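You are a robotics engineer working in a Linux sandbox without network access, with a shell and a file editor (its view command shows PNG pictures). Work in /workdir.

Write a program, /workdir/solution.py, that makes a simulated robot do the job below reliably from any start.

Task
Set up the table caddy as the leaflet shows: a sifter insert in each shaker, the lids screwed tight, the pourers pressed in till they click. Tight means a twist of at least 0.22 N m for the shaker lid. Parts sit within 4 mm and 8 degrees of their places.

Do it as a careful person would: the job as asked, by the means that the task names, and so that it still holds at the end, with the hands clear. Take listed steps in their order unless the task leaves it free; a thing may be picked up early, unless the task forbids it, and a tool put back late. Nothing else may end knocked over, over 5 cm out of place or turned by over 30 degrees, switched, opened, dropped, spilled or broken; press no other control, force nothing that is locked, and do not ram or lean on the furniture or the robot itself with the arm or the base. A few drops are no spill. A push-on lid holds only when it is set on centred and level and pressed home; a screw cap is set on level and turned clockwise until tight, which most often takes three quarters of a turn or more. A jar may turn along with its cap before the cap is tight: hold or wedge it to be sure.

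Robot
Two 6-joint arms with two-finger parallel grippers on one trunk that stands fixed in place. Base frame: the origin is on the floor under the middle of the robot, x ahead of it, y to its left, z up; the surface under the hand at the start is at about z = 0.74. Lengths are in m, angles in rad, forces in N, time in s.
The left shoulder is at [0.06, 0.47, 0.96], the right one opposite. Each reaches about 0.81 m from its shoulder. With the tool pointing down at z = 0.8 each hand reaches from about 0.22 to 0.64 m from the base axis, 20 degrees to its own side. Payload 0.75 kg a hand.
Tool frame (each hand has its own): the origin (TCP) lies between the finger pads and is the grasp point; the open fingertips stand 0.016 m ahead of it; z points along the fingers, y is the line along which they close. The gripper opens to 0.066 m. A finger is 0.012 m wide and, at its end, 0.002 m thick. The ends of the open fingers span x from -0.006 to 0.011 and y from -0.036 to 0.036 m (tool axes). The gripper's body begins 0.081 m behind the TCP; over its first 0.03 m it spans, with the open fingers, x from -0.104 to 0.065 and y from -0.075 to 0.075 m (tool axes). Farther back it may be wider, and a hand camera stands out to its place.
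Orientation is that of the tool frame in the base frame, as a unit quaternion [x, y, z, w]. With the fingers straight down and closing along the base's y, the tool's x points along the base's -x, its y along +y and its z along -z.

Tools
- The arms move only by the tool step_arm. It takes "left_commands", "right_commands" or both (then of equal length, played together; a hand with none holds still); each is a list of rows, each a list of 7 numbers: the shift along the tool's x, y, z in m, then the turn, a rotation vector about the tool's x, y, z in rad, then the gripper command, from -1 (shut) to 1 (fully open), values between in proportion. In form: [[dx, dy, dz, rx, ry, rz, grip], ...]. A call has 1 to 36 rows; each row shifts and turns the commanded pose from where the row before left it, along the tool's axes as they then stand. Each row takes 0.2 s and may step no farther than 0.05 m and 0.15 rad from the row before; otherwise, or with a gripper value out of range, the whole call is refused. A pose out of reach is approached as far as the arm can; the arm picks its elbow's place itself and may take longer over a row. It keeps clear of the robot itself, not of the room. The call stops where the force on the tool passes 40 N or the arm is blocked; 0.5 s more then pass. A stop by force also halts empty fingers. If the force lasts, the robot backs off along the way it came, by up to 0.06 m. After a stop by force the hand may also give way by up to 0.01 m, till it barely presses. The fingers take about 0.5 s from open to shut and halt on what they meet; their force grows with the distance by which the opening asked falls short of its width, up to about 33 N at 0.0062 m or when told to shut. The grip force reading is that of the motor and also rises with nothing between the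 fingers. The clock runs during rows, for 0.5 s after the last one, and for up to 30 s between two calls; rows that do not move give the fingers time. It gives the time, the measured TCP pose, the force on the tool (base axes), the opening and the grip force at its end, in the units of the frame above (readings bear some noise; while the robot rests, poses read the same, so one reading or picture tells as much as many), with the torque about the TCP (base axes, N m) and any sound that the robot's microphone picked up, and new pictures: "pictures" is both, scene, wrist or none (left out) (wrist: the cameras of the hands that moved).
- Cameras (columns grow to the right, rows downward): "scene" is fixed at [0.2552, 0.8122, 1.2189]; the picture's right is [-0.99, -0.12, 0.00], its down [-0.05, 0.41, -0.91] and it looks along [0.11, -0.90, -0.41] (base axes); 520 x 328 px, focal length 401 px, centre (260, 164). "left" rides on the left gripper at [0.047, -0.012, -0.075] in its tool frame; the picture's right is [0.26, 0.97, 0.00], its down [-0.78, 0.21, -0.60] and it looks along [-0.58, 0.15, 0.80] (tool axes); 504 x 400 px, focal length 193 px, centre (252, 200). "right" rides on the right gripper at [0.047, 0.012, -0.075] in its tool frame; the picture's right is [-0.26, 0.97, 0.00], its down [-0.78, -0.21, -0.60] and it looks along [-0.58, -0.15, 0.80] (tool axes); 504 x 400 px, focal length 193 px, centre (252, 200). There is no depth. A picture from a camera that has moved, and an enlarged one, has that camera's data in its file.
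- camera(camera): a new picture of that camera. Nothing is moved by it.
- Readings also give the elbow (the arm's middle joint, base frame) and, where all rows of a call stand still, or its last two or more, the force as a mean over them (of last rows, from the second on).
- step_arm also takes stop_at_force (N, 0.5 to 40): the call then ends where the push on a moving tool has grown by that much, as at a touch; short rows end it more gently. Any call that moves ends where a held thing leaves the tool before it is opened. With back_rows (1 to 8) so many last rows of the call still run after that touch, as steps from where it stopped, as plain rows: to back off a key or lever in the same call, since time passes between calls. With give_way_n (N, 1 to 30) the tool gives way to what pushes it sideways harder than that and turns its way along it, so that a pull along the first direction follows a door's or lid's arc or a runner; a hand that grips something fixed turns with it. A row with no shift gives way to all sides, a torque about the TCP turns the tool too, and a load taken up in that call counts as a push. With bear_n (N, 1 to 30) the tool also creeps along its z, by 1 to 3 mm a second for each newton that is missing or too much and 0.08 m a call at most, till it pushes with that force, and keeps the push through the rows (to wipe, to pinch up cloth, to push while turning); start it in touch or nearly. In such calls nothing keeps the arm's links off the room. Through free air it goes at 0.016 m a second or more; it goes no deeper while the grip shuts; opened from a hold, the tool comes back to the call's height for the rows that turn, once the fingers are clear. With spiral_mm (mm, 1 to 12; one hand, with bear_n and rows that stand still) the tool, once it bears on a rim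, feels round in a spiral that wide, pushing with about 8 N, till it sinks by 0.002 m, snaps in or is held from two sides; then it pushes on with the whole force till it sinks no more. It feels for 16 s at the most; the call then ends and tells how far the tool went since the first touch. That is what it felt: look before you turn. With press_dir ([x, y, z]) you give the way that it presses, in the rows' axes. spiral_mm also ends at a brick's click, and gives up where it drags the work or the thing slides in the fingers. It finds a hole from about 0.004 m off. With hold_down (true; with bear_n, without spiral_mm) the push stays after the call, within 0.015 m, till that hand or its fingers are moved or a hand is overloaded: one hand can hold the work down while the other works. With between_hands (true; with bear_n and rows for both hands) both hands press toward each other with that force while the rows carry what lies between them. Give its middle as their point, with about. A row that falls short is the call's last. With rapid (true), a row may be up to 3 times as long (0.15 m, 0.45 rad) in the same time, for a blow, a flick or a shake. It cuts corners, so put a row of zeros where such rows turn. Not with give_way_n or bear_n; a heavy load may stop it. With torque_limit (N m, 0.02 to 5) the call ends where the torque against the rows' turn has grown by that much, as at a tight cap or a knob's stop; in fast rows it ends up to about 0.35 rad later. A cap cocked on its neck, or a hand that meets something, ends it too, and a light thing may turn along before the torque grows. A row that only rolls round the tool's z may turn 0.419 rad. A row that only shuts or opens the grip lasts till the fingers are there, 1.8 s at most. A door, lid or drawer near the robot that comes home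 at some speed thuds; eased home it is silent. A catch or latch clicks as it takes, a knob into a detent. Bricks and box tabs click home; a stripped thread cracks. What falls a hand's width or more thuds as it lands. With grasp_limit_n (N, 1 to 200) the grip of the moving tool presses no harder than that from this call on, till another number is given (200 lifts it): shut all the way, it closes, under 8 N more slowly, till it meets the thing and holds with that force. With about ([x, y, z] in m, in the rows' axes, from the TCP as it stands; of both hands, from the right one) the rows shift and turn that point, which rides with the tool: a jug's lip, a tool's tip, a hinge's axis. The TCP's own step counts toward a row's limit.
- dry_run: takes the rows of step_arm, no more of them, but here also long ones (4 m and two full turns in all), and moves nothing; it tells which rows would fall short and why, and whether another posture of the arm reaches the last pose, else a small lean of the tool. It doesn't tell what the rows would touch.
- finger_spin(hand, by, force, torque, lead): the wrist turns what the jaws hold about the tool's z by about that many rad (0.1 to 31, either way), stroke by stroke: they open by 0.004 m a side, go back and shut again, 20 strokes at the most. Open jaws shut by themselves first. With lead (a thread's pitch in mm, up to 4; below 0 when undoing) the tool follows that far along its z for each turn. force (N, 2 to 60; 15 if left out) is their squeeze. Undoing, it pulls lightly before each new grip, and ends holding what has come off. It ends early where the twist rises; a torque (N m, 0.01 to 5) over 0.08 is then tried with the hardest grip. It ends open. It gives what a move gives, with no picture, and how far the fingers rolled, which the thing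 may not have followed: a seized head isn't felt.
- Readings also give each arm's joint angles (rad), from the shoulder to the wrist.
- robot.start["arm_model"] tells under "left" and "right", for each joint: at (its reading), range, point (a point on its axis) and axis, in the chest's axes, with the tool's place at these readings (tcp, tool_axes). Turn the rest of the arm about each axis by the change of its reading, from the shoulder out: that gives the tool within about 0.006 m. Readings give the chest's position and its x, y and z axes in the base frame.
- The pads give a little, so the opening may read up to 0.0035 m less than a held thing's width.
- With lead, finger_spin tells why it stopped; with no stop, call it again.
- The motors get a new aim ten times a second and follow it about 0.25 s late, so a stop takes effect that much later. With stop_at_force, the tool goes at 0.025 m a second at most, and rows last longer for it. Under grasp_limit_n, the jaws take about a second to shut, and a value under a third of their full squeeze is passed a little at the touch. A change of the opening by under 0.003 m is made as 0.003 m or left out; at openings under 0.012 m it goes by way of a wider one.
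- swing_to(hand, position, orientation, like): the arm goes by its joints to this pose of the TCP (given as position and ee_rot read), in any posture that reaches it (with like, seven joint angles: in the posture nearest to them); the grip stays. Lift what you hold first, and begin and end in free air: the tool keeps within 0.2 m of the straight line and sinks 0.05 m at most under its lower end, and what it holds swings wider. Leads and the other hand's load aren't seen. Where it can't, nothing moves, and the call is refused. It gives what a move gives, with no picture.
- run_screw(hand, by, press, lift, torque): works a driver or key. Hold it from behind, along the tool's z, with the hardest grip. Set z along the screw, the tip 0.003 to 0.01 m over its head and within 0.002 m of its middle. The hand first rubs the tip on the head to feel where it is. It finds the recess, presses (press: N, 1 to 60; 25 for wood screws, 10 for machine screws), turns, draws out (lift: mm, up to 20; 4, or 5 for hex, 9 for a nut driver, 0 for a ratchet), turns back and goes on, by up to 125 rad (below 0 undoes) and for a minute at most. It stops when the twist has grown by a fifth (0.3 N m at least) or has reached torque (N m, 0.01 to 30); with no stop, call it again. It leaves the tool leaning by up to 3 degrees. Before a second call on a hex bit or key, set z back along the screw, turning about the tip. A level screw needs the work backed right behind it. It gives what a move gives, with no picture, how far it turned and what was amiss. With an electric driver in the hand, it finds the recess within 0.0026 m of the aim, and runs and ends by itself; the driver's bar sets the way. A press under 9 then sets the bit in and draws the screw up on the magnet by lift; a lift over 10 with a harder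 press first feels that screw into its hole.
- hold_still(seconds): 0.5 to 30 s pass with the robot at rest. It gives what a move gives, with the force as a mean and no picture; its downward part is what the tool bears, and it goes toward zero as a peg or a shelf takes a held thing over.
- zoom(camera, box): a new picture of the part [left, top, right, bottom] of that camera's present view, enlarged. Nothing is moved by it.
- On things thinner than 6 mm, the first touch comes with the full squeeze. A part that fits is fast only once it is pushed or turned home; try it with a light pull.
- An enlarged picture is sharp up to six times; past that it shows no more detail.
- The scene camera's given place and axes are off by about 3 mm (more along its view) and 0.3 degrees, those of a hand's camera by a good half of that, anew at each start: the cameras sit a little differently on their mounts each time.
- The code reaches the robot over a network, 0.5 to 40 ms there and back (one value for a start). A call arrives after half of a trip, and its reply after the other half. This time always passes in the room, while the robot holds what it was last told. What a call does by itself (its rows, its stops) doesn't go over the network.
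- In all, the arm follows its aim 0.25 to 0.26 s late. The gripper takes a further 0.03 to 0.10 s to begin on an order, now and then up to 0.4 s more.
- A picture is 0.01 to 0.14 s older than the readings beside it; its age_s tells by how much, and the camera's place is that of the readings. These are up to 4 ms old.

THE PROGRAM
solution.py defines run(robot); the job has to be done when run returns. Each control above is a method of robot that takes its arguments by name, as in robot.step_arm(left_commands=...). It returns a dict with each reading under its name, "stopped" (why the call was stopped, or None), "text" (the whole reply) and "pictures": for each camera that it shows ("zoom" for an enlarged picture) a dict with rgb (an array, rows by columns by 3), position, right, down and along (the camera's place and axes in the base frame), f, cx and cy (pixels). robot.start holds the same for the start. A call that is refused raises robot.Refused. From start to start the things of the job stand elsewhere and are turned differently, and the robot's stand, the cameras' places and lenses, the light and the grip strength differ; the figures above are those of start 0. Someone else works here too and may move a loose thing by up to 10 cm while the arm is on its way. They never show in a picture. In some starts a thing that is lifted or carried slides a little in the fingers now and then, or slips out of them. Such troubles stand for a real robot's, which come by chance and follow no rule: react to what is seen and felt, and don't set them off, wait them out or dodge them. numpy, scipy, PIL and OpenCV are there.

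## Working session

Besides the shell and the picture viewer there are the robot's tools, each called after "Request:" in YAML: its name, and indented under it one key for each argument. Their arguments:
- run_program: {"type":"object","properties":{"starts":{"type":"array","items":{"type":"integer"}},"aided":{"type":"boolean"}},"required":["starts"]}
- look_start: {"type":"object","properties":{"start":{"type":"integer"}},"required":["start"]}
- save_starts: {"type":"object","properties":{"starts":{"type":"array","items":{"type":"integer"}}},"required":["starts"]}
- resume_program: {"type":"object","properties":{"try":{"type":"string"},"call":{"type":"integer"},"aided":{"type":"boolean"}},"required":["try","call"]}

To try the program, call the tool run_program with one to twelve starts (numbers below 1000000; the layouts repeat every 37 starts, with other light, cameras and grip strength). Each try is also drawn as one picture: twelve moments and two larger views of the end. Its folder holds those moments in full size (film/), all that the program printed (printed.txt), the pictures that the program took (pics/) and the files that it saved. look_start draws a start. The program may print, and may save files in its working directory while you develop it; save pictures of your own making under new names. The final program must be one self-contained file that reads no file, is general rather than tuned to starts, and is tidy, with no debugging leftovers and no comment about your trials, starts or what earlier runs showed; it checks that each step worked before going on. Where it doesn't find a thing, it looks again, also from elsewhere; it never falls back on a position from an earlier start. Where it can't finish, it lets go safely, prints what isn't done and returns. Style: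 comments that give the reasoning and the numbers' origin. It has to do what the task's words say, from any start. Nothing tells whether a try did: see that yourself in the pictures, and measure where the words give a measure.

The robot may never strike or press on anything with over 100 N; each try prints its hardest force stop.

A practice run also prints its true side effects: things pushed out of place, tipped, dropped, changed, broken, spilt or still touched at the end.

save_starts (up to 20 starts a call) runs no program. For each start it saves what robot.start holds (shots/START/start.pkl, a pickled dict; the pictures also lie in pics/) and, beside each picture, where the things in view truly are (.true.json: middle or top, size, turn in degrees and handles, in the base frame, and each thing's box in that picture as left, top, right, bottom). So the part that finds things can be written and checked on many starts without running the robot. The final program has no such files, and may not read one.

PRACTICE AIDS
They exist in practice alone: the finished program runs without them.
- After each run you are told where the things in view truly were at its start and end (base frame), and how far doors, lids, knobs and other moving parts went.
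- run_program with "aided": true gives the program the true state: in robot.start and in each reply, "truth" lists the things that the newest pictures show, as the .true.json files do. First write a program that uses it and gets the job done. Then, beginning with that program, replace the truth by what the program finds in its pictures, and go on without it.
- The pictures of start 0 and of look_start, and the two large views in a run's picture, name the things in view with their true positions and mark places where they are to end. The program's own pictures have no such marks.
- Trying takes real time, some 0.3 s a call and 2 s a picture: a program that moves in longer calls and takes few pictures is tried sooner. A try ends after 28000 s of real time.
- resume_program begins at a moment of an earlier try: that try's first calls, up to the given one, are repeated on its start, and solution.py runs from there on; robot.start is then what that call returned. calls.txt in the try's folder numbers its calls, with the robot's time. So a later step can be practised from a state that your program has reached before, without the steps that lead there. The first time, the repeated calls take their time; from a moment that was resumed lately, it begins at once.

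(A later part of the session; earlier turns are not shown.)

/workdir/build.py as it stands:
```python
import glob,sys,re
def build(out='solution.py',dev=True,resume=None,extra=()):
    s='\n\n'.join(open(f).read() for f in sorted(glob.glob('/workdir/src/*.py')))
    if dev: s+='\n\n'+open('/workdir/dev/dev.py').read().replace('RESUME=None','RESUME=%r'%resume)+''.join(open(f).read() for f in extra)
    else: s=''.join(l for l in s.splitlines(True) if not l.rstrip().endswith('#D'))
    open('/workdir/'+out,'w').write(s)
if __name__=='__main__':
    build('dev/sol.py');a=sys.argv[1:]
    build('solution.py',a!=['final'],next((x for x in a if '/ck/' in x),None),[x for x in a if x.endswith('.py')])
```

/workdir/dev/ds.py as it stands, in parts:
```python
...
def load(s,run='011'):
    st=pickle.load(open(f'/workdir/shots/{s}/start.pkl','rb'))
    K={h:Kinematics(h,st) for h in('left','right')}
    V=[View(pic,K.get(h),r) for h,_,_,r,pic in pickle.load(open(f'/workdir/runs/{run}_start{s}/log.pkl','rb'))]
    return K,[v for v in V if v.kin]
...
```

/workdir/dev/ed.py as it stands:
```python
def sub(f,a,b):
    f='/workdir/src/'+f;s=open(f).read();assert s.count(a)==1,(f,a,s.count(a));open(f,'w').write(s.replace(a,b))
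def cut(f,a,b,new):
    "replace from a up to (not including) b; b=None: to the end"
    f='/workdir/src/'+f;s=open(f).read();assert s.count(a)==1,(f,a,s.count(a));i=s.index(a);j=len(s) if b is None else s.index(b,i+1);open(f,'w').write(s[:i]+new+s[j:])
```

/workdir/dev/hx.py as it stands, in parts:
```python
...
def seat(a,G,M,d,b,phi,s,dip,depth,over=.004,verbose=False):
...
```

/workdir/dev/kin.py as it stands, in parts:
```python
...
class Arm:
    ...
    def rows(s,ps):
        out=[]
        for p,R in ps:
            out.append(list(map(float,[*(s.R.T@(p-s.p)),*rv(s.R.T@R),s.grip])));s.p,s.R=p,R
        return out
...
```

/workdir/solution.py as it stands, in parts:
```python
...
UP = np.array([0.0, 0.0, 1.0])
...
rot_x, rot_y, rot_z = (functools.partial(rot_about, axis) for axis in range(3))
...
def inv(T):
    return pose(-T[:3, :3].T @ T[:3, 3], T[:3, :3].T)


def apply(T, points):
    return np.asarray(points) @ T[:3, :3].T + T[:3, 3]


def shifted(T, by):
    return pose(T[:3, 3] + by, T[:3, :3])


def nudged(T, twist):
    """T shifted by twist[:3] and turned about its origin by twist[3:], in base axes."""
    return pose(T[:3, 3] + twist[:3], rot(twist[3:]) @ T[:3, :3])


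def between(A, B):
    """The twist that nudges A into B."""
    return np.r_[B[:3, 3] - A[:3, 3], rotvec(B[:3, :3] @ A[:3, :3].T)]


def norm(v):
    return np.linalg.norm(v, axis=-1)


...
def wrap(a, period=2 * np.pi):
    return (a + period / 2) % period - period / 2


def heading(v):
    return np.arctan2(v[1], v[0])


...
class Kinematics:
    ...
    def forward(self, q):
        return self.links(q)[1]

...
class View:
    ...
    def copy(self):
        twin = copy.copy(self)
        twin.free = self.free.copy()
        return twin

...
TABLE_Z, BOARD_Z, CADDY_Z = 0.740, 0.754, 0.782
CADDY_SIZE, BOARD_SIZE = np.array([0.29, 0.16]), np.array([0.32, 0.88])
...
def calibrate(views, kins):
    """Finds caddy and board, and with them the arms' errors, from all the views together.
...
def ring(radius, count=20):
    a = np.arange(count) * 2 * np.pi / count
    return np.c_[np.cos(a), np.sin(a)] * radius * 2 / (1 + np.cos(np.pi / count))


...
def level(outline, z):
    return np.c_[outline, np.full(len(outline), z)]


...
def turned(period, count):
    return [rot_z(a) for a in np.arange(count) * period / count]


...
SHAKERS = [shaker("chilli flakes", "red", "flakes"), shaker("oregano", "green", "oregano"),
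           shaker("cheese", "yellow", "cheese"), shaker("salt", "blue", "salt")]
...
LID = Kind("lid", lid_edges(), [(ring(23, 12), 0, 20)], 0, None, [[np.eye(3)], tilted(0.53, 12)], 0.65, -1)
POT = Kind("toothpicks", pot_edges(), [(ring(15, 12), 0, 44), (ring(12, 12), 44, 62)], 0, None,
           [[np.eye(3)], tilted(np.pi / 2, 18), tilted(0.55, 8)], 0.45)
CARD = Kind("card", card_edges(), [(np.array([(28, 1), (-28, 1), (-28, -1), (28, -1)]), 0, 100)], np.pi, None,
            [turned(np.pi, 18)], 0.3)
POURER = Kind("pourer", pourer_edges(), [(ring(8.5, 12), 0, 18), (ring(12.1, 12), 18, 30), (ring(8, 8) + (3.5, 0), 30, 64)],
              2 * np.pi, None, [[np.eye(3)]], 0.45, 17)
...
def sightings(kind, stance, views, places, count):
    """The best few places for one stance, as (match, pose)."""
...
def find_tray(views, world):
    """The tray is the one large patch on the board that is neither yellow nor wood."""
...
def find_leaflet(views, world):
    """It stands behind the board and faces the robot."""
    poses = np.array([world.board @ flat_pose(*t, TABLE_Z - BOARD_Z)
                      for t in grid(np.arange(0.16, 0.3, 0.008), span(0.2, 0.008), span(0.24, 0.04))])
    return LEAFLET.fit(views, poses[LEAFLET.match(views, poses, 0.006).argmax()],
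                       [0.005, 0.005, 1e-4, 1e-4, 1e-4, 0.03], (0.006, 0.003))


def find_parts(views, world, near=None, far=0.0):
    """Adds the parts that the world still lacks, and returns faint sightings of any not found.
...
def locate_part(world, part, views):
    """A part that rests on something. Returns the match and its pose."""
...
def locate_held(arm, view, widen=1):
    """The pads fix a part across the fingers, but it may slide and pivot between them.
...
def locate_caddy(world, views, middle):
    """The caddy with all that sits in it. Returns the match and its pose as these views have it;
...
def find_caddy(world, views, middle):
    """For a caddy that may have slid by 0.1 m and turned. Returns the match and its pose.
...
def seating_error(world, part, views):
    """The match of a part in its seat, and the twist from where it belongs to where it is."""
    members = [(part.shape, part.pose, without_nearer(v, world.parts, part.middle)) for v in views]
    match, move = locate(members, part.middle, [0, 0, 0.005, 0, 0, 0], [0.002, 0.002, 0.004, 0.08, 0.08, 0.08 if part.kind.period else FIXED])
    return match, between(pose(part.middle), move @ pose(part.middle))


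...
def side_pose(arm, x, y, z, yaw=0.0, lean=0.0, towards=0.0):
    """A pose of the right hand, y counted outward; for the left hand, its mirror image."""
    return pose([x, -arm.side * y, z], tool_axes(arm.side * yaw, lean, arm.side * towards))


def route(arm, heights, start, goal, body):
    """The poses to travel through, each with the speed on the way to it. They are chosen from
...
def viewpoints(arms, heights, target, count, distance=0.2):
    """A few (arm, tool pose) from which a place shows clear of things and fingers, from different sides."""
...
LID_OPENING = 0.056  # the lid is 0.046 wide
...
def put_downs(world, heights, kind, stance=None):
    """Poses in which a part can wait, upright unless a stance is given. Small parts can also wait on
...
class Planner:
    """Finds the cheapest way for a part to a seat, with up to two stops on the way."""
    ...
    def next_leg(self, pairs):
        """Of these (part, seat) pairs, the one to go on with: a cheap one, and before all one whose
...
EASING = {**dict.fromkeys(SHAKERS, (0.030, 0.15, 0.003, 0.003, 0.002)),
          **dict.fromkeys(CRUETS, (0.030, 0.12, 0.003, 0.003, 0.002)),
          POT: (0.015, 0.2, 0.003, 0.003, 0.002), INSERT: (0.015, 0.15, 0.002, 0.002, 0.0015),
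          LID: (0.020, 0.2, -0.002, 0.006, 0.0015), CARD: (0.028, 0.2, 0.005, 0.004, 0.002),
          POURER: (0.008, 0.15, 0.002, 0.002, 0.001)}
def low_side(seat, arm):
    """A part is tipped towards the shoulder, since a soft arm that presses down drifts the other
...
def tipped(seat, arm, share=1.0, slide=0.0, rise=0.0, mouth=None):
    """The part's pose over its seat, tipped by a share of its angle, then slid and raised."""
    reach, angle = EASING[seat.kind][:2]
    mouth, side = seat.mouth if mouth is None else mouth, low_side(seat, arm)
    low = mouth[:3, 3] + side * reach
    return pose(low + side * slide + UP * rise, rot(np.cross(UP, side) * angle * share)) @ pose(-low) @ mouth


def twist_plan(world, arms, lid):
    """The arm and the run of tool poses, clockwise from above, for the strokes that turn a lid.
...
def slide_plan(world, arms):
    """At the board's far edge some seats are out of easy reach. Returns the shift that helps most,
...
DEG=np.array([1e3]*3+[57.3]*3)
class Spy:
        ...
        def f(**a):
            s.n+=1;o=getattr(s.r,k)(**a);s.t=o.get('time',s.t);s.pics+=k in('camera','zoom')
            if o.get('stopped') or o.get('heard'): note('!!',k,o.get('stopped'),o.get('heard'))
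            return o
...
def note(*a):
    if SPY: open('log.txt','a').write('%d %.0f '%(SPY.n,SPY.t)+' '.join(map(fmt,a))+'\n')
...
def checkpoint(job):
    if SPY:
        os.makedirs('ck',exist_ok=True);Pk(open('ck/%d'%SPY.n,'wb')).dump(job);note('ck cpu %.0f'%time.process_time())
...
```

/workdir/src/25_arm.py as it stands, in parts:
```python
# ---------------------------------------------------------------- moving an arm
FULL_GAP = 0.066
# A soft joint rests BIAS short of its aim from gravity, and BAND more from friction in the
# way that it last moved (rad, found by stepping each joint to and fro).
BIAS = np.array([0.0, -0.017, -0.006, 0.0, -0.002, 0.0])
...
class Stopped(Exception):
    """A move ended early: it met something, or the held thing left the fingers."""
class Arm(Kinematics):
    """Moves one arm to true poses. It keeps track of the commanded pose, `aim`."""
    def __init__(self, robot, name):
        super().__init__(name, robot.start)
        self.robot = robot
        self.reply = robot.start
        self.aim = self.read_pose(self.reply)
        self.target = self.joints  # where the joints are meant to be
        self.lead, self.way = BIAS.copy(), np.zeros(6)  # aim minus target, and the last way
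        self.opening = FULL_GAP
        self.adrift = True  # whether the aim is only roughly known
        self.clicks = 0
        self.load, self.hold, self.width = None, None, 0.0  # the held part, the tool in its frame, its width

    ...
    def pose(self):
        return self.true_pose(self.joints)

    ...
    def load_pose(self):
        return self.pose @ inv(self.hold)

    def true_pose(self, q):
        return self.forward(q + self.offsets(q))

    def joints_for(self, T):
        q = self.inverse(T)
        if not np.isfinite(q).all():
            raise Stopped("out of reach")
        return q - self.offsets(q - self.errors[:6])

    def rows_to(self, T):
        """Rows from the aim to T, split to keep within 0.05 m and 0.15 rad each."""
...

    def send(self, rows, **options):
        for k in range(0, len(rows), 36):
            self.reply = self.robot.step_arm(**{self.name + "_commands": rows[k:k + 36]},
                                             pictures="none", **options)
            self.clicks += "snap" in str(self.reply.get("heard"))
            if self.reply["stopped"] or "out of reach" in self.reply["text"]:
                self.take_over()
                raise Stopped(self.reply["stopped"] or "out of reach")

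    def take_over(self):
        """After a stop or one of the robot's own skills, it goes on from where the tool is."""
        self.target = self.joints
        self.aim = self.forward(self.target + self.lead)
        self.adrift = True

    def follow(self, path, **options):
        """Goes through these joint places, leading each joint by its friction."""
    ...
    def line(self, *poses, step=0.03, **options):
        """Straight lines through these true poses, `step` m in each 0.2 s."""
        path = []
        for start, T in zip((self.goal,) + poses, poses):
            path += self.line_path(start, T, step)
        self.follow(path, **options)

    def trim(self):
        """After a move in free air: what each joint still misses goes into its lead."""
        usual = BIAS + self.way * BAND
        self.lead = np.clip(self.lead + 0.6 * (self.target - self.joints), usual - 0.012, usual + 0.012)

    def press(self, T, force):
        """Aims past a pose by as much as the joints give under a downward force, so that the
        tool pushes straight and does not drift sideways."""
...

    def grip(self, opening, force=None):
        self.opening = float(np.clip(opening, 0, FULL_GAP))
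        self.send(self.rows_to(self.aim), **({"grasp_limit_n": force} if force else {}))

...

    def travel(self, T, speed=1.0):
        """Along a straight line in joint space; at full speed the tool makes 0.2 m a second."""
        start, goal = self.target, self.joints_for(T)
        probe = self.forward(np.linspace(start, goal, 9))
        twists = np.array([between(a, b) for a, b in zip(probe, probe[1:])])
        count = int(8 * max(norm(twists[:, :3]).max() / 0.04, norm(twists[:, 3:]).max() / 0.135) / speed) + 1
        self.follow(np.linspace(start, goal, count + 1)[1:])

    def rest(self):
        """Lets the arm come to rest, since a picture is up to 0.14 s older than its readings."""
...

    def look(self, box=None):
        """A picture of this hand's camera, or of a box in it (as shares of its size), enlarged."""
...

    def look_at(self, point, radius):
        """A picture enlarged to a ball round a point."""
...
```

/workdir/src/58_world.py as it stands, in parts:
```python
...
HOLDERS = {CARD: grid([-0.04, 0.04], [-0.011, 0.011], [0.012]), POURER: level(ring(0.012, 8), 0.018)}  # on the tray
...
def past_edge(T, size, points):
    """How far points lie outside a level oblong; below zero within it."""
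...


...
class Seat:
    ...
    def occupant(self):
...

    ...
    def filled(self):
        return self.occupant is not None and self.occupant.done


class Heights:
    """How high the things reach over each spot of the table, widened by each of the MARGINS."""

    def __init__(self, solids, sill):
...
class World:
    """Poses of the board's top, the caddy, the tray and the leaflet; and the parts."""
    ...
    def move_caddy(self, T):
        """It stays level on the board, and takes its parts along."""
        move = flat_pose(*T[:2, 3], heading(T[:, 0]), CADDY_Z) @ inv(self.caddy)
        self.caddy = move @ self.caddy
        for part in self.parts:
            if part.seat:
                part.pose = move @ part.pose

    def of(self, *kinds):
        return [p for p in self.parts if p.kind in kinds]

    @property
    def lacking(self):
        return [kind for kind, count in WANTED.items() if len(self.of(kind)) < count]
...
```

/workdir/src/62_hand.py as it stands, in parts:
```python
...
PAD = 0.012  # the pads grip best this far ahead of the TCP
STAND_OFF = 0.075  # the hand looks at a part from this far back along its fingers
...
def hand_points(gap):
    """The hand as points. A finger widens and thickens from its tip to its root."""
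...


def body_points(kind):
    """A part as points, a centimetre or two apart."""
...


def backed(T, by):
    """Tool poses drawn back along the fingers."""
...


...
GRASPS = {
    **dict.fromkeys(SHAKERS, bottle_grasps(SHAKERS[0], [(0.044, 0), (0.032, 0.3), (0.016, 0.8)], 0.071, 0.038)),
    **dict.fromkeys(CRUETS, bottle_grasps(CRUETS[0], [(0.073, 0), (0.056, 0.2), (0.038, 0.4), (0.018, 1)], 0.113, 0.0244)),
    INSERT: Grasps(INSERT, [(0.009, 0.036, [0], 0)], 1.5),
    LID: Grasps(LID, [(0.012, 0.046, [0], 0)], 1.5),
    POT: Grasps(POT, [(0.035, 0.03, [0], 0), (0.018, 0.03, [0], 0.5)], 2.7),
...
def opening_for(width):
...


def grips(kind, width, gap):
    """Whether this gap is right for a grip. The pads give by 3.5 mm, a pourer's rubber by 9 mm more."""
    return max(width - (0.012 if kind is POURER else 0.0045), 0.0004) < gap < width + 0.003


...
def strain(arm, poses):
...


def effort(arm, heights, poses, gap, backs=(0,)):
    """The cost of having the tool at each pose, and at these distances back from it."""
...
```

```bash
cd /workdir/dev && python3 - <<'E'
from ed import *
sub('25_arm.py','''        self.clicks = 0
''','''        self.engaged = False  # whether the fingers, or their load, are down among things
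        self.clicks = 0
''')
cut('25_arm.py','    def send(self, rows','    def take_over','''    def send(self, rows, **options):
        for k in range(0, len(rows), 36):
            try:
                self.reply = self.robot.step_arm(**{self.name + "_commands": rows[k:k + 36]},
                                                 pictures="none", **options)
                why = self.reply["stopped"] or ("out of reach" in self.reply["text"] and "out of reach")
                self.clicks += "snap" in str(self.reply.get("heard"))
            except self.robot.Refused as refusal:
                why = str(refusal)
            if why:
                self.take_over()
                raise Stopped(why)

''')
cut('25_arm.py','    def grip(self','    def travel','''    def twist(self, poses, torque):
        """Turns through these poses, one in each 0.2 s. Returns whether this torque ended it."""
        try:
            self.follow([self.joints_for(T) for T in poses], torque_limit=torque)
        except Stopped as why:
            if "torque" not in str(why):
                raise
            return True
        return False

    def grip(self, opening):
        self.opening = float(np.clip(opening, 0, FULL_GAP))
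        self.send(self.rows_to(self.aim))

    def fix_aim(self):
        """The robot's own joint move, here to where the tool already is, makes the aim known again."""
        aim = self.forward(self.target + BIAS)
        try:
            self.reply = self.robot.swing_to(hand=self.name, position=aim[:3, 3].tolist(),
                                             orientation=Rotation.from_matrix(aim[:3, :3]).as_quat().tolist(),
                                             like=list(self.reply[self.name + "_joint angles"]))
        except self.robot.Refused:
            return
        self.aim, self.way, self.lead, self.adrift = aim, np.zeros(6), BIAS.copy(), False

''')
sub('25_arm.py','FULL_GAP = 0.066\n','FULL_GAP, NO_GAP = 0.066, 0.0004  # shut on the card, the gap reads 0.001\n')
sub('62_hand.py','0.0045), 0.0004) <','0.0045), NO_GAP) <')
cut('58_world.py','''        self.caddy = move @ self.caddy''','    def of(','''        for part in self.parts:
            if self.on_caddy(part.pose):
                part.pose = move @ part.pose
        self.caddy = move @ self.caddy

    def on_caddy(self, T):
        return past_edge(self.caddy, CADDY_SIZE, T[:3, 3]) < -0.003

''')
sub('58_world.py','''        return self.occupant is not None and self.occupant.done
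''','''        return self.occupant is not None and self.occupant.done

    @property
    def finished(self):
        return self.filled and (self.kind is not LID or self.occupant.tight)
''')
E
cat > /workdir/src/70_job.py <<'E'
# ---------------------------------------------------------------- the job
# Where each hand looks from: x, y counted outward, z, then its yaw, lean and the lean's heading.
# All of them are 0.1 m or more above the tallest part, and show each spot from several sides.
SURVEY = [(0.46, 0.30, 1.03, -1.4, 0, 0), (0.44, 0.12, 0.99, -0.7, 0.2, 0.8), (0.33, 0.16, 1.05, 0, 0, 0),
          (0.27, 0.28, 1.0, 0, 0.5, 0), (0.33, 0.45, 1.0, -1.0, 0.5, -1.0), (0.45, 0.46, 1.0, -1.7, 0.4, -1.7),
          (0.55, 0.46, 1.0, -0.9, 0.5, -0.9), (0.52, 0.48, 1.02, 0, 0.3, 0), (0.56, 0.29, 1.0, 0, 0.45, 0),
          (0.48, 0.13, 1.0, 0, 0.4, 0), (0.52, 0.22, 1.0, 0.9, 0.45, 0.9), (0.36, 0.12, 1.0, 1.0, 0.5, 1.0),
          (0.33, 0.05, 0.98, 0.4, 0.4, 0.3), (0.42, 0.10, 0.99, 1.3, 0.25, 1.5), (0.47, 0.08, 0.98, 2.5, 0.45, 0.5),
          (0.63, 0.31, 1.0, 2.8, 0.3, 0.2)]
PARKING = (0.25, 0.48, 1.08)
# N m. Brisk strokes end at SNUG; a slow push then has to reach the 0.22 asked for, with a margin.
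SNUG, TIGHT = 0.2, 0.26
THREAD_PITCH, THREAD_LENGTH = 0.003, 0.006  # a lid takes two turns
POURER_PLAY = 0.004  # a loose pourer stands this far above its place


class Mishap(Exception):
    """Something was not as planned. What has been learnt is in the world, to plan anew from."""


class Job:
    def __init__(self, robot):
        self.arms = [Arm(robot, name) for name in ("left", "right")]
        self.world, self.surveys = None, 0

    # -------- moving through free air

    def move(self, arm, goal):
        if arm.adrift:
            arm.fix_aim()
        way = [(goal, 1.0)]
        if self.world:
            body = hand_points(max(arm.opening, arm.gap))
            if arm.load:
                body = np.vstack([body, apply(inv(arm.hold), body_points(arm.load.kind))])
            way = route(arm, self.world.heights(arm.load), arm.goal, goal, body)
        note("way", len(way), [s for _, s in way])  #D
        for T, speed in way:
            arm.travel(T, speed)

    def park(self, arm):
        T = side_pose(arm, *PARKING)
        if norm(between(arm.goal, T)) > 0.05:
            self.move(arm, T)

    def go(self, arm, goal):
        self.park(next(other for other in self.arms if other is not arm))
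        self.move(arm, goal)

    # -------- finding things

    def wide_look(self, arm, T):
        """The whole picture, and its upper quarters enlarged: the fingers fill the lower ones."""
        arm.opening = FULL_GAP
        self.go(arm, T)
        arm.rest()
        return [arm.look(), arm.look((0, 0, 0.5, 0.5)), arm.look((0.5, 0, 1, 0.5))]

    def survey(self):
        """The board lies to the right of the robot's middle, so the outer poses are shifted that way.
        Each new survey turns the hands a little, to see what the last one could not."""
        turn, views = (0, -0.35, 0.35)[self.surveys % 3], []
        self.surveys += 1
        for arm, (x, y, z, yaw, *lean) in itertools.product(self.arms, SURVEY):
            T = side_pose(arm, x, y + 0.03 * arm.side * (y > 0.2), z, yaw + turn, *lean)
            if not turn or np.isfinite(strain(arm, T)):
                views += self.wide_look(arm, T)
        return views

    def look_round(self, target, radius, count):
        views = []
        for arm, T in viewpoints(self.arms, self.world.heights(), target, count, 0.17 + 0.5 * radius):
            arm.opening = FULL_GAP
            self.go(arm, T)
            arm.rest()
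            views.append(arm.look_at(target, radius))
        return views

    def get_to_know(self):
        for arm in self.arms:
            arm.errors = np.zeros_like(arm.errors)
        views = self.survey()
        found = calibrate(views[::3], self.arms)
        if found is None:
            raise Mishap("the caddy is not to be seen")
        for view in views:
            view.T = view.true_pose()
        world = World(found[1], found[0])
        world.tray, world.leaflet = find_tray(views[::3], world), find_leaflet(views[::3], world)
        if world.tray is None:
            raise Mishap("the tray is not to be seen")
        self.world = world
        self.complete(views)

    def complete(self, views):
        """Finds the parts that are lacking in a survey, with a closer look at faint sightings."""
        world = self.world
        known, world.doubts = list(world.parts), []
        for match, kind, middle in find_parts(views, world)[:6]:
            if kind in world.lacking:
                note("faint", kind.name, match, middle)  #D
                find_parts(self.look_round(middle, 0.07, 3), world, middle, 0.03)
        world.holders += [(p.kind, p.pose) for p in world.of(*HOLDERS) if p not in known and p.pose[2, 2] > 0.99]
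        note("found", len(world.parts), [k.name for k in world.lacking])  #D

    def search(self, part):
        """For a part that is not where it was: first nearby, as it may have been moved by 0.1 m."""
        world = self.world
        world.parts.remove(part)
        known, middle = list(world.parts), np.r_[part.middle[:2], BOARD_Z + 0.02]
        world.doubts = [level(ring(0.14) + middle[:2], BOARD_Z + part.kind.height)]
        views = [view for arm, T in viewpoints(self.arms, world.heights(), middle + UP * part.kind.height, 4)
                 for view in self.wide_look(arm, T)]
        world.doubts = []
        find_parts(views, world, middle, 0.16)
        if part.kind in world.lacking:
            self.complete(self.survey())
        for found in world.of(part.kind):
            if found not in known:
                note("REFOUND", found.kind.name, found.middle, found.middle - part.middle, found.pose[2, 2])  #D
                if norm(found.middle - part.middle) < 0.01:
                    found.trusted, found.failed = True, part.failed

    # -------- close looks

    def close_look(self, arm, part):
        arm.rest()
        return [arm.look_at(part.middle, part.kind.radius + 0.012)]

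    def close_looks(self, arm, part):
        """The card stands edge-on to the hand that grips it, so it is also seen from either side."""
        here, views = arm.goal, []
        if part.kind is CARD:
            poses = here @ pose([[0, 0.08, 0], [0, -0.08, 0]])
            for T in poses[np.isfinite(effort(arm, self.world.heights(), poses, arm.opening))]:
                self.move(arm, T)
                views += self.close_look(arm, part)
            self.move(arm, here)
        return views + self.close_look(arm, part)

    def confirm(self, part, views):
        """Measures a part anew from close by."""
        match, T = locate_part(self.world, part, views)
        note("confirm", part.kind.name, match, between(part.pose, T) * DEG)  #D
        if match > 0.6 * part.kind.sure:
            part.pose = T
        elif not (part.trusted or self.world.on_caddy(part.pose)):
            self.lost = part
            raise Mishap(f"the {part.kind.name} has moved")

    def check_hold(self, arm):
        """Measures how the part lies in the fingers. Returns whether it has slid or pivoted."""
        part, before = arm.load, arm.hold
        arm.rest()
        if arm.gap < NO_GAP:
            raise Mishap(f"the {part.kind.name} has slipped out")
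        view = arm.look_at(apply(arm.load_pose, part.kind.middle), part.kind.radius + 0.012)
        match, hold = locate_held(arm, view)
        note("held", match, between(inv(arm.hold), inv(hold)) * DEG, arm.gap)  #D
        if match < part.kind.sure:
            match, hold = max((match + 0.08, hold), locate_held(arm, view, 2.5), key=lambda f: f[0])
            note("held wide", match, between(inv(arm.hold), inv(hold)) * DEG)  #D
        if match > 0.7 * part.kind.sure and part.kind is not CARD:  # which shows only its edge
            arm.hold = hold
        part.pose = arm.load_pose
        change = between(before, arm.hold)
        return norm(change[:3]) > 0.005 or norm(change[3:]) > 0.12

    def sight(self, arm, T):
        """Measures the caddy anew. Returns a pose that rides on it, as it lies for this arm."""
        world, local = self.world, inv(self.world.caddy) @ T
        arm.rest()
        views = [arm.look()]
        match, caddy = locate_caddy(world, views, T[:3, 3])
        note("caddy", match, between(T, caddy @ local) * DEG)  #D
        if match < 0.4:
            match, caddy = max((match + 0.1, caddy), find_caddy(world, views, T[:3, 3]), key=lambda f: f[0])
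            note("caddy wide", match, between(T, caddy @ local) * DEG)  #D
        if match < 0.35:
            return T
        world.move_caddy(caddy)
        if norm((caddy @ local - T)[:3, 3]) > 0.02:
            raise Mishap("the caddy has moved")
        return caddy @ local

    def inspect(self, arm, part, doubtful=False):
        """Checks that a part sits in its place, to the task's 4 mm and 8 degrees. One picture may be
        off by as much, so a doubt is settled from three more sides."""
        seen = copy.copy(part)
        seen.pose = self.sight(arm, part.pose)
        match, error = seating_error(self.world, seen, self.close_looks(arm, part))
        note("SEATED", part.kind.name, part.seat.name, match, error * DEG)  #D
        if doubtful or match < 0.8 * part.kind.sure or norm(error[:3]) > 0.005 or norm(error[3:]) > 0.12:
            match, error = seating_error(self.world, part, self.look_round(part.middle, part.kind.radius + 0.02, 3))
            note("AGAIN", match, error * DEG)  #D
            if match < 0.5 * part.kind.sure:
                self.lost = part
                raise Mishap(f"the {part.kind.name} is not in its place")
            if norm(error[:3]) > 0.004 or norm(error[3:]) > 0.14:
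                part.pose = nudged(pose(part.middle), error) @ pose(-part.middle) @ part.pose
                part.done = part.tight = False
                raise Mishap(f"the {part.kind.name} sits badly")

    # -------- taking and putting

    def reach(self, arm, T, width):
        """The last stretch to a grasp, slowly; then the fingers shut."""
        arm.engaged, arm.width = True, width
        arm.line(backed(T, 0.012), step=0.008)
        arm.trim()
        arm.line(T, step=0.005)
        note("at", between(T, arm.pose) * DEG)  #D
        arm.grip(0)
        arm.rest()
        note("grip", arm.gap, width, between(T, arm.pose) * DEG)  #D

    def lift(self, arm):
        """Out of a holder or a pocket, which are 0.02 m deep at most."""
        arm.line(shifted(arm.goal, UP * 0.028), step=0.007)
        arm.engaged = False

    def let_go(self, arm):
        """The hand first stops pushing, so that it does not spring against the part as it opens."""
        arm.load = None
        arm.line(arm.pose)
        arm.grip(max(opening_for(arm.width), arm.opening))
        self.draw_back(arm)

    def draw_back(self, arm):
        T, arm.engaged = arm.goal, False
        arm.line(backed(T, 0.015), step=0.008)
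        arm.line(backed(T, STAND_OFF), step=0.02)

    def fetch(self, leg):
        arm, part = leg.arm, leg.part
        arm.opening = opening_for(leg.width)
        self.go(arm, backed(part.pose @ leg.hold, STAND_OFF))
        views = self.close_looks(arm, part)
        self.confirm(part, views)
        heights = self.world.heights(part, *(part.seat.under if part.seat else []))
        if not np.isfinite(effort(arm, heights, (part.pose @ leg.hold)[None], arm.opening, (0, 0.02, 0.045))):
            raise Mishap(f"the {part.kind.name} needs another grasp")
        arm.engaged, arm.width = True, leg.width
        arm.line(backed(part.pose @ leg.hold, 0.03), step=0.015)
        arm.trim()
        self.confirm(part, views + self.close_look(arm, part))
        part.failed.append(part.pose @ leg.hold)  # until it is known to have worked
        self.reach(arm, part.pose @ leg.hold, leg.width)
        if not grips(part.kind, leg.width, arm.gap):
            part.trusted = False
            raise Mishap(f"the fingers missed the {part.kind.name}")
        arm.load, arm.hold = part, leg.hold
        part.seat, part.done, part.turned, part.failed, part.trusted = None, False, 0.0, [], False
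        self.lift(arm)

    def set_down(self, arm, goal):
        part = arm.load
        sunk = part.kind in HOLDERS or (self.world.on_caddy(goal) and goal[2, 3] < CADDY_Z - 0.01)
        self.go(arm, shifted(goal, UP * (0.025 + 0.02 * sunk)) @ arm.hold)
        arm.trim()
        if self.check_hold(arm) and not self.has_room(arm, [goal]):
            raise Mishap(f"the {part.kind.name} has slid in the fingers")
        if self.world.on_caddy(goal):
            goal = self.sight(arm, goal)
        arm.engaged = True
        arm.line(shifted(goal, UP * (0.008 + 0.018 * sunk)) @ arm.hold, step=0.008)
        arm.trim()
        try:
            arm.line(shifted(goal, -UP * 0.002) @ arm.hold, step=0.004)
        except Stopped:
            pass  # it has landed early
        note("down", between(goal, arm.load_pose) * DEG)  #D
        part.pose = shifted(goal, (arm.load_pose - goal)[:3, 3] * [1, 1, 0])
        self.let_go(arm)
        self.confirm(part, self.close_looks(arm, part))

    def has_room(self, arm, poses, *without):
        heights = self.world.heights(arm.load, *without)
        return np.isfinite(effort(arm, heights, np.array(poses) @ arm.hold, opening_for(arm.width))).all()

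    def set_aside(self, arm):
        """Frees a hand, with the part upright if that can be done, or else tilted as it is held."""
        part = arm.load
        heights = self.world.heights(part)
        held = arm.load_pose[:3, :3]
        for stance in (None, [R @ held for R in turned(2 * np.pi, 12)]):
            poses = put_downs(self.world, heights, part.kind, stance)
            if stance is None:
                count = round(2 * np.pi / part.kind.period) if part.kind.period else 12
                poses = np.vstack([poses @ pose(R=R) for R in turned(2 * np.pi, count)])
            cost = effort(arm, heights, poses @ arm.hold, opening_for(arm.width), (0, 0.03, STAND_OFF))
            if np.isfinite(cost).any():
                return self.set_down(arm, poses[(cost + 5 * norm(poses[:, :3, 3] - part.middle)).argmin()])
        raise Mishap(f"there is no room to set the {part.kind.name} down")

    def ease_in(self, arm, seat, mouth):
        """Returns the mouth as it was felt if the part has gone in, else None."""
        inside, dip, past = EASING[seat.kind][2:]
        way, deep = np.sign(inside), seat.depth - POURER_PLAY * (seat.kind is POURER)

        def at(share, slide, rise, aside=0.0):
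            return shifted(tipped(seat, arm, share, slide, rise, mouth), mouth[:3, 1] * aside) @ arm.hold

        def offset():
            return (arm.load_pose - mouth)[:3, 3]

        arm.engaged = True
        arm.line(at(1, -inside, 0.006), step=0.006)
        arm.trim()
        arm.line(at(1, -inside, -dip), step=0.004)
        note(" dip", between(arm.goal, arm.pose) * DEG)  #D
        if seat.kind is CARD:  # its slot is too narrow to be sure of, so the corner feels across it
            for aside in (0.0015, -0.0015, 0.003, -0.003):
                if arm.pose[2, 3] - arm.goal[2, 3] < 0.002:
                    break
                arm.line(at(1, -inside, -dip, aside), step=0.001)
                note(" sweep", between(arm.goal, arm.pose) * DEG)  #D
            mouth = shifted(mouth, mouth[:3, 1] * (offset() @ mouth[:3, 1]))
        arm.line(at(1, way * past, -dip), step=0.002)
        arm.line(at(0, way * past * 0.6, -dip - 0.003), step=0.003)
        note(" up", offset() * 1e3)  #D
        # The wall has shown where the mouth is; the part goes down with a little play from it.
        mouth = shifted(mouth, offset() * [1, 1, 0] - low_side(seat, arm) * way * 0.0007)
        for depth in sorted({min(deep, 0.011), deep}):  # a part that is caught is not forced
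            T = shifted(mouth, -UP * depth)
            arm.line(T @ arm.hold, step=0.004)
            note(" in", offset() * 1e3, arm.reply[arm.name + "_ft_force"])  #D
            if -offset()[2] < depth - 0.0035 and seat.kind is not CARD:  # a turn to and fro frees it
                arm.line(*(T @ pose(R=rot_z(a)) @ arm.hold for a in (0.06, -0.06, 0)), step=0.004)
                note(" wiggle", offset() * 1e3)  #D
            if -offset()[2] < depth * 0.75 - 0.003:
                return None
        return mouth

    def click_home(self, arm, T):
        """A pourer snaps in at about 14 N. Returns whether it has."""
        for force in (4, 10, 16, 22, 28):
            clicked = arm.clicks
            try:
                arm.press(T, force)
            except Stopped:
                break
            note(" press", force, between(T, arm.pose) * DEG, arm.reply.get("heard"))  #D
            if clicked:
                break
        return arm.clicks > 0

    def put_in(self, arm, seat, goal):
        part, turn = arm.load, inv(seat.pose) @ goal
        for attempt in range(3):
            hover = tipped(seat, arm, rise=0.022, mouth=seat.mouth @ turn) @ arm.hold
            if attempt:
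                self.lift(arm)
                arm.line(hover, step=0.008)
            else:
                self.go(arm, hover)
            arm.trim()
            if self.check_hold(arm) and not self.has_room(arm, [seat.pose @ turn, tipped(seat, arm) @ turn], *seat.under):
                raise Mishap(f"the {part.kind.name} has slid in the fingers")
            arm.clicks = 0
            mouth = self.ease_in(arm, seat, self.sight(arm, seat.mouth @ turn))
            if mouth is not None:
                break
        else:
            raise Mishap(f"the {part.kind.name} does not go in")
        # A pourer that only waits here is still turned wrongly, and stays loose.
        part.done = part.kind is not POURER or bool(
            turn[0, 0] > 0.99 and self.click_home(arm, shifted(mouth, -UP * seat.depth) @ arm.hold))
        part.pose, part.seat = shifted(seat.pose @ turn, UP * POURER_PLAY * (not part.done)), seat
        self.let_go(arm)
        if part.done:
            self.inspect(arm, part)

    def tighten(self, lid):
        """Stroke by stroke; the square pocket keeps the shaker from turning along."""
        arm, holds = twist_plan(self.world, self.arms, lid)
        if arm is None:
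            raise Mishap("no hand can turn the lid")
        stroke = np.arange(1, 2 * len(holds) - 1) * np.pi / 24
        note("twist", arm.name, stroke[-1], holds[0, 2, 2])  #D

        def sunk(more):
            return min(THREAD_PITCH * (lid.turned + more) / (2 * np.pi), THREAD_LENGTH)

        def at(angle, more=0.0):
            return pose(top[:3, 3] - UP * sunk(more), rot_z(-angle) @ top[:3, :3]) @ holds[0]

        arm.opening = LID_OPENING
        self.go(arm, backed(lid.pose @ holds[0], STAND_OFF))
        top = shifted(self.sight(arm, lid.pose), UP * sunk(0))
        arm.engaged, arm.width = True, GRASPS[LID].width[0]
        arm.line(backed(at(0), 0.02), step=0.015)
        arm.trim()
        arm.line(at(0), step=0.006)
        snug, snugs = False, 0
        while True:
            arm.trim()
            arm.grip(0)
            if not grips(LID, arm.width, arm.gap):
                raise Mishap("the fingers missed the lid")
            held = arm.pose
            stopped = arm.twist([at(a, a) for a in (stroke[:12] / 4 if snug else stroke)], TIGHT if snug else SNUG)
            angle = wrap(heading(at(0)[:, 1]) - heading(arm.pose[:, 1]) - 1) + 1
            drift = norm((arm.load_at(holds[0]) - held @ inv(holds[0]))[:2, 3])
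            lid.pose = shifted(lid.pose, UP * (sunk(0) - sunk(angle)))
            lid.turned += angle
            note(" stroke", angle, lid.turned, snug, stopped, arm.gap, drift * 1e3, between(at(angle), arm.pose) * DEG, arm.reply[arm.name + "_torque"][2])  #D
            if drift > 0.006:
                raise Mishap("the lid drags the hand aside")
            arm.grip(LID_OPENING)
            # Weak fingers may slip before the slow push is felt; brisk strokes overshoot, and so do as well.
            snugs += stopped
            if (snug and stopped) or snugs > 3 or lid.turned > 7 * np.pi:
                break
            snug = stopped
            arm.line(*[at(a) for a in np.linspace(angle, 0, int(abs(angle) / 0.125) + 2)])
        self.draw_back(arm)
        note("TIGHT", lid.turned, snugs)  #D
        lid.pose, lid.tight = shifted(lid.pose, UP * (sunk(0) - THREAD_LENGTH)), True
        self.inspect(arm, lid, doubtful=not 3 * np.pi < lid.turned < 6 * np.pi)

    def slide_caddy(self):
        plan = slide_plan(self.world, self.arms)
        if plan is None:
            return
        shift, arm, T, width = plan
        note("SLIDE", arm.name, shift, T[:3, 3])  #D
        arm.opening = opening_for(width)
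        self.go(arm, backed(T, STAND_OFF))
        T = self.sight(arm, T)
        self.reach(arm, T, width)
        if not grips(None, width, arm.gap):
            raise Mishap("the fingers missed the caddy's wall")
        hold = inv(self.world.caddy) @ arm.pose
        goal = arm.pose[:3, 3] + shift
        for _ in range(3):  # the soft arm lags behind its aim
            miss = (goal - arm.pose[:3, 3]) * [1, 1, 0]
            if norm(miss) > 0.003:
                arm.line(shifted(arm.goal, miss), step=0.004)
                self.world.move_caddy(arm.pose @ inv(hold))
                note(" slid", (goal - arm.pose[:3, 3]) * 1e3, arm.reply[arm.name + "_ft_force"])  #D
        self.let_go(arm)
        self.sight(arm, self.world.caddy)

    # -------- the whole

    def recover(self):
        """Frees the hands, and finds what has been lost."""
        for arm in self.arms:
            if arm.load:
                arm.rest()
                arm.load.pose = arm.load_pose
                if arm.gap < NO_GAP:
                    self.lost, arm.load = arm.load, None
            if arm.engaged:
                arm.engaged = False
                if arm.load:
                    self.lift(arm)
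                else:
                    self.let_go(arm)
            if arm.load:
                self.set_aside(arm)
        if self.lost:
            part, self.lost = self.lost, None
            self.search(part)

    def advance(self, seats):
        """One move towards finishing these seats. Returns whether there was one."""
        world = self.world
        loose = [s.occupant for s in seats if s.filled and not s.finished]
        if loose:
            self.tighten(loose[0])
            return True
        empty = [s for s in seats if not s.filled and (s.below is None or s.below.filled)]
        leg = Planner(world, self.arms).next_leg([(p, s) for s in empty for p in world.of(s.kind) if not p.done])
        if leg is None:
            if empty and not self.looked_again:  # a part may be lacking, or things may stand otherwise than known
                self.looked_again = True
                world.parts = [p for p in world.parts if world.on_caddy(p.pose) or p.kind not in [s.kind for s in empty]]
                self.complete(self.survey())
                return True
            return False
        note("LEG", leg.part.kind.name, leg.arm.name, leg.cost, leg.width, apply(leg.hold, UP * PAD)[2], np.arctan2(-leg.hold[2, 0], -leg.hold[2, 2]), leg.part.middle, leg.seat and leg.seat.name, leg.goal[:3, 3])  #D
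        self.fetch(leg)
        if leg.seat:
            self.put_in(leg.arm, leg.seat, leg.goal)
        else:
            self.set_down(leg.arm, leg.goal)
        return True

    def persist(self, times, action, *args):
        """Repeats an action while it has more to do or goes wrong, so many times at most."""
        for _ in range(times):
            try:
                self.recover()
                checkpoint(self)  #D
                if not action(*args):
                    return
            except (Mishap, Stopped) as trouble:
                note("TROUBLE", str(trouble))  #D
                self.trouble = trouble

    def work(self):
        if self.world is None:
            self.persist(3, self.get_to_know)
        for seats in self.world.steps if self.world else []:
            self.looked_again = False
            if seats[0].kind in (SHAKERS[0], POT) and not all(s.filled for s in seats):
                self.persist(2, self.slide_caddy)
            self.persist(4 * len(seats) + 6, self.advance, seats)
        for arm in self.arms:
            self.persist(3, self.park, arm)
        if self.world is None:
            print(f"Nothing is done: {self.trouble}.")
            return
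        left = [s.name if s.below is None else f"{s.kind.name} of the {s.name}"
                for seats in self.world.steps for s in seats if not s.finished]
        print("Not done: " + ", ".join(left) + "." if left else "The caddy is set up.")


def run(robot):
    Job(robot).work()
E
cd /workdir/dev && python3 - <<'E'
from ed import *
sub('70_job.py',"        self.world, self.surveys = None, 0\n","        self.world, self.surveys, self.looked_again = None, 0, False\n        self.lost = self.trouble = None  # a part to search for, and what last went wrong\n")
sub('70_job.py',"arm.load_at(holds[0]) - held @ inv(holds[0])","(arm.pose - held) @ inv(holds[0])")
E
grep -n "drift = " /workdir/src/70_job.py; cd /workdir && python3 build.py && python3 -c "import solution" && python3 -m pyflakes solution.py 2>&1 | head
```

```text
405:            drift = norm(((arm.pose - held) @ inv(holds[0]))[:2, 3])
python3.13: No module named pyflakes
```

```bash
cd /workdir/dev && python3 - <<'E'
from ed import *
F='70_job.py'
cut(F,'    def inspect(self','    # -------- taking and putting','''    def inspect(self, arm, part, doubtful=False):
        """Checks that a part sits in its place, to the task's 4 mm and 8 degrees. One picture may be
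        off by as much, so a doubt is settled from three more sides. Returns its pose if it sits badly."""
        seen = copy.copy(part)
        seen.pose = self.sight(arm, part.pose)
        match, error = seating_error(self.world, seen, self.close_looks(arm, part))
        note("SEATED", part.kind.name, part.seat.name, match, error * DEG)  #D
        if doubtful or match < 0.8 * part.kind.sure or norm(error[:3]) > 0.005 or norm(error[3:]) > 0.12:
            match, error = seating_error(self.world, part, self.look_round(part.middle, part.kind.radius + 0.02, 3))
            note("AGAIN", match, error * DEG)  #D
            if match < 0.5 * part.kind.sure:
                self.lost = part
                raise Mishap(f"the {part.kind.name} is not in its place")
            if norm(error[:3]) > 0.004 or norm(error[3:]) > 0.14:
                return nudged(pose(part.middle), error) @ pose(-part.middle) @ part.pose
        return None

''')
sub(F,'''        if part.done:
            self.inspect(arm, part)
''','''        astray = self.inspect(arm, part) if part.done else None
        if astray is not None and part.kind is not POURER:  # which would now lift its cruet along
            part.pose, part.done = astray, False
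            raise Mishap(f"the {part.kind.name} sits badly")
''')
sub(F,'''        self.inspect(arm, lid, doubtful=not 3 * np.pi < lid.turned < 6 * np.pi)
''','''        doubtful = not 3 * np.pi < lid.turned < 6 * np.pi
        astray = self.inspect(arm, lid, doubtful)
        if doubtful and astray is not None:
            lid.pose, lid.done, lid.tight = astray, False, False
            raise Mishap("the lid has not taken the thread")
''')
sub(F,"(stroke[:12] / 4 if snug else stroke)","(push if snug else stroke)")
sub(F,"        stroke = np.arange(1, 2 * len(holds) - 1) * np.pi / 24\n","        stroke, push = np.arange(1, 2 * len(holds) - 1) * np.pi / 24, np.arange(1, 13) * np.pi / 96\n")
sub(F,'''                arm.rest()
                arm.load.pose = arm.load_pose
''','''                arm.grip(0)
                arm.load.pose = arm.load_pose
''')
sub(F,'''                self.looked_again = True
                world.parts =''','''                views, self.looked_again = self.survey(), True
                world.parts =''')
sub(F,'''for s in empty]]
                self.complete(self.survey())''','''for s in empty]]
                self.complete(views)''')
E
cd /workdir && sed -i "s/    print('t',SPY.t.*/    print('t %.0f cpu %.0f'%(SPY.t,time.process_time()),sum('TROUBLE' in l for l in open('log.txt')),'troubles')/" dev/dev.py && python3 build.py && python3 -c "import solution" && wc -l src/70_job.py
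```

```text
528 src/70_job.py
```

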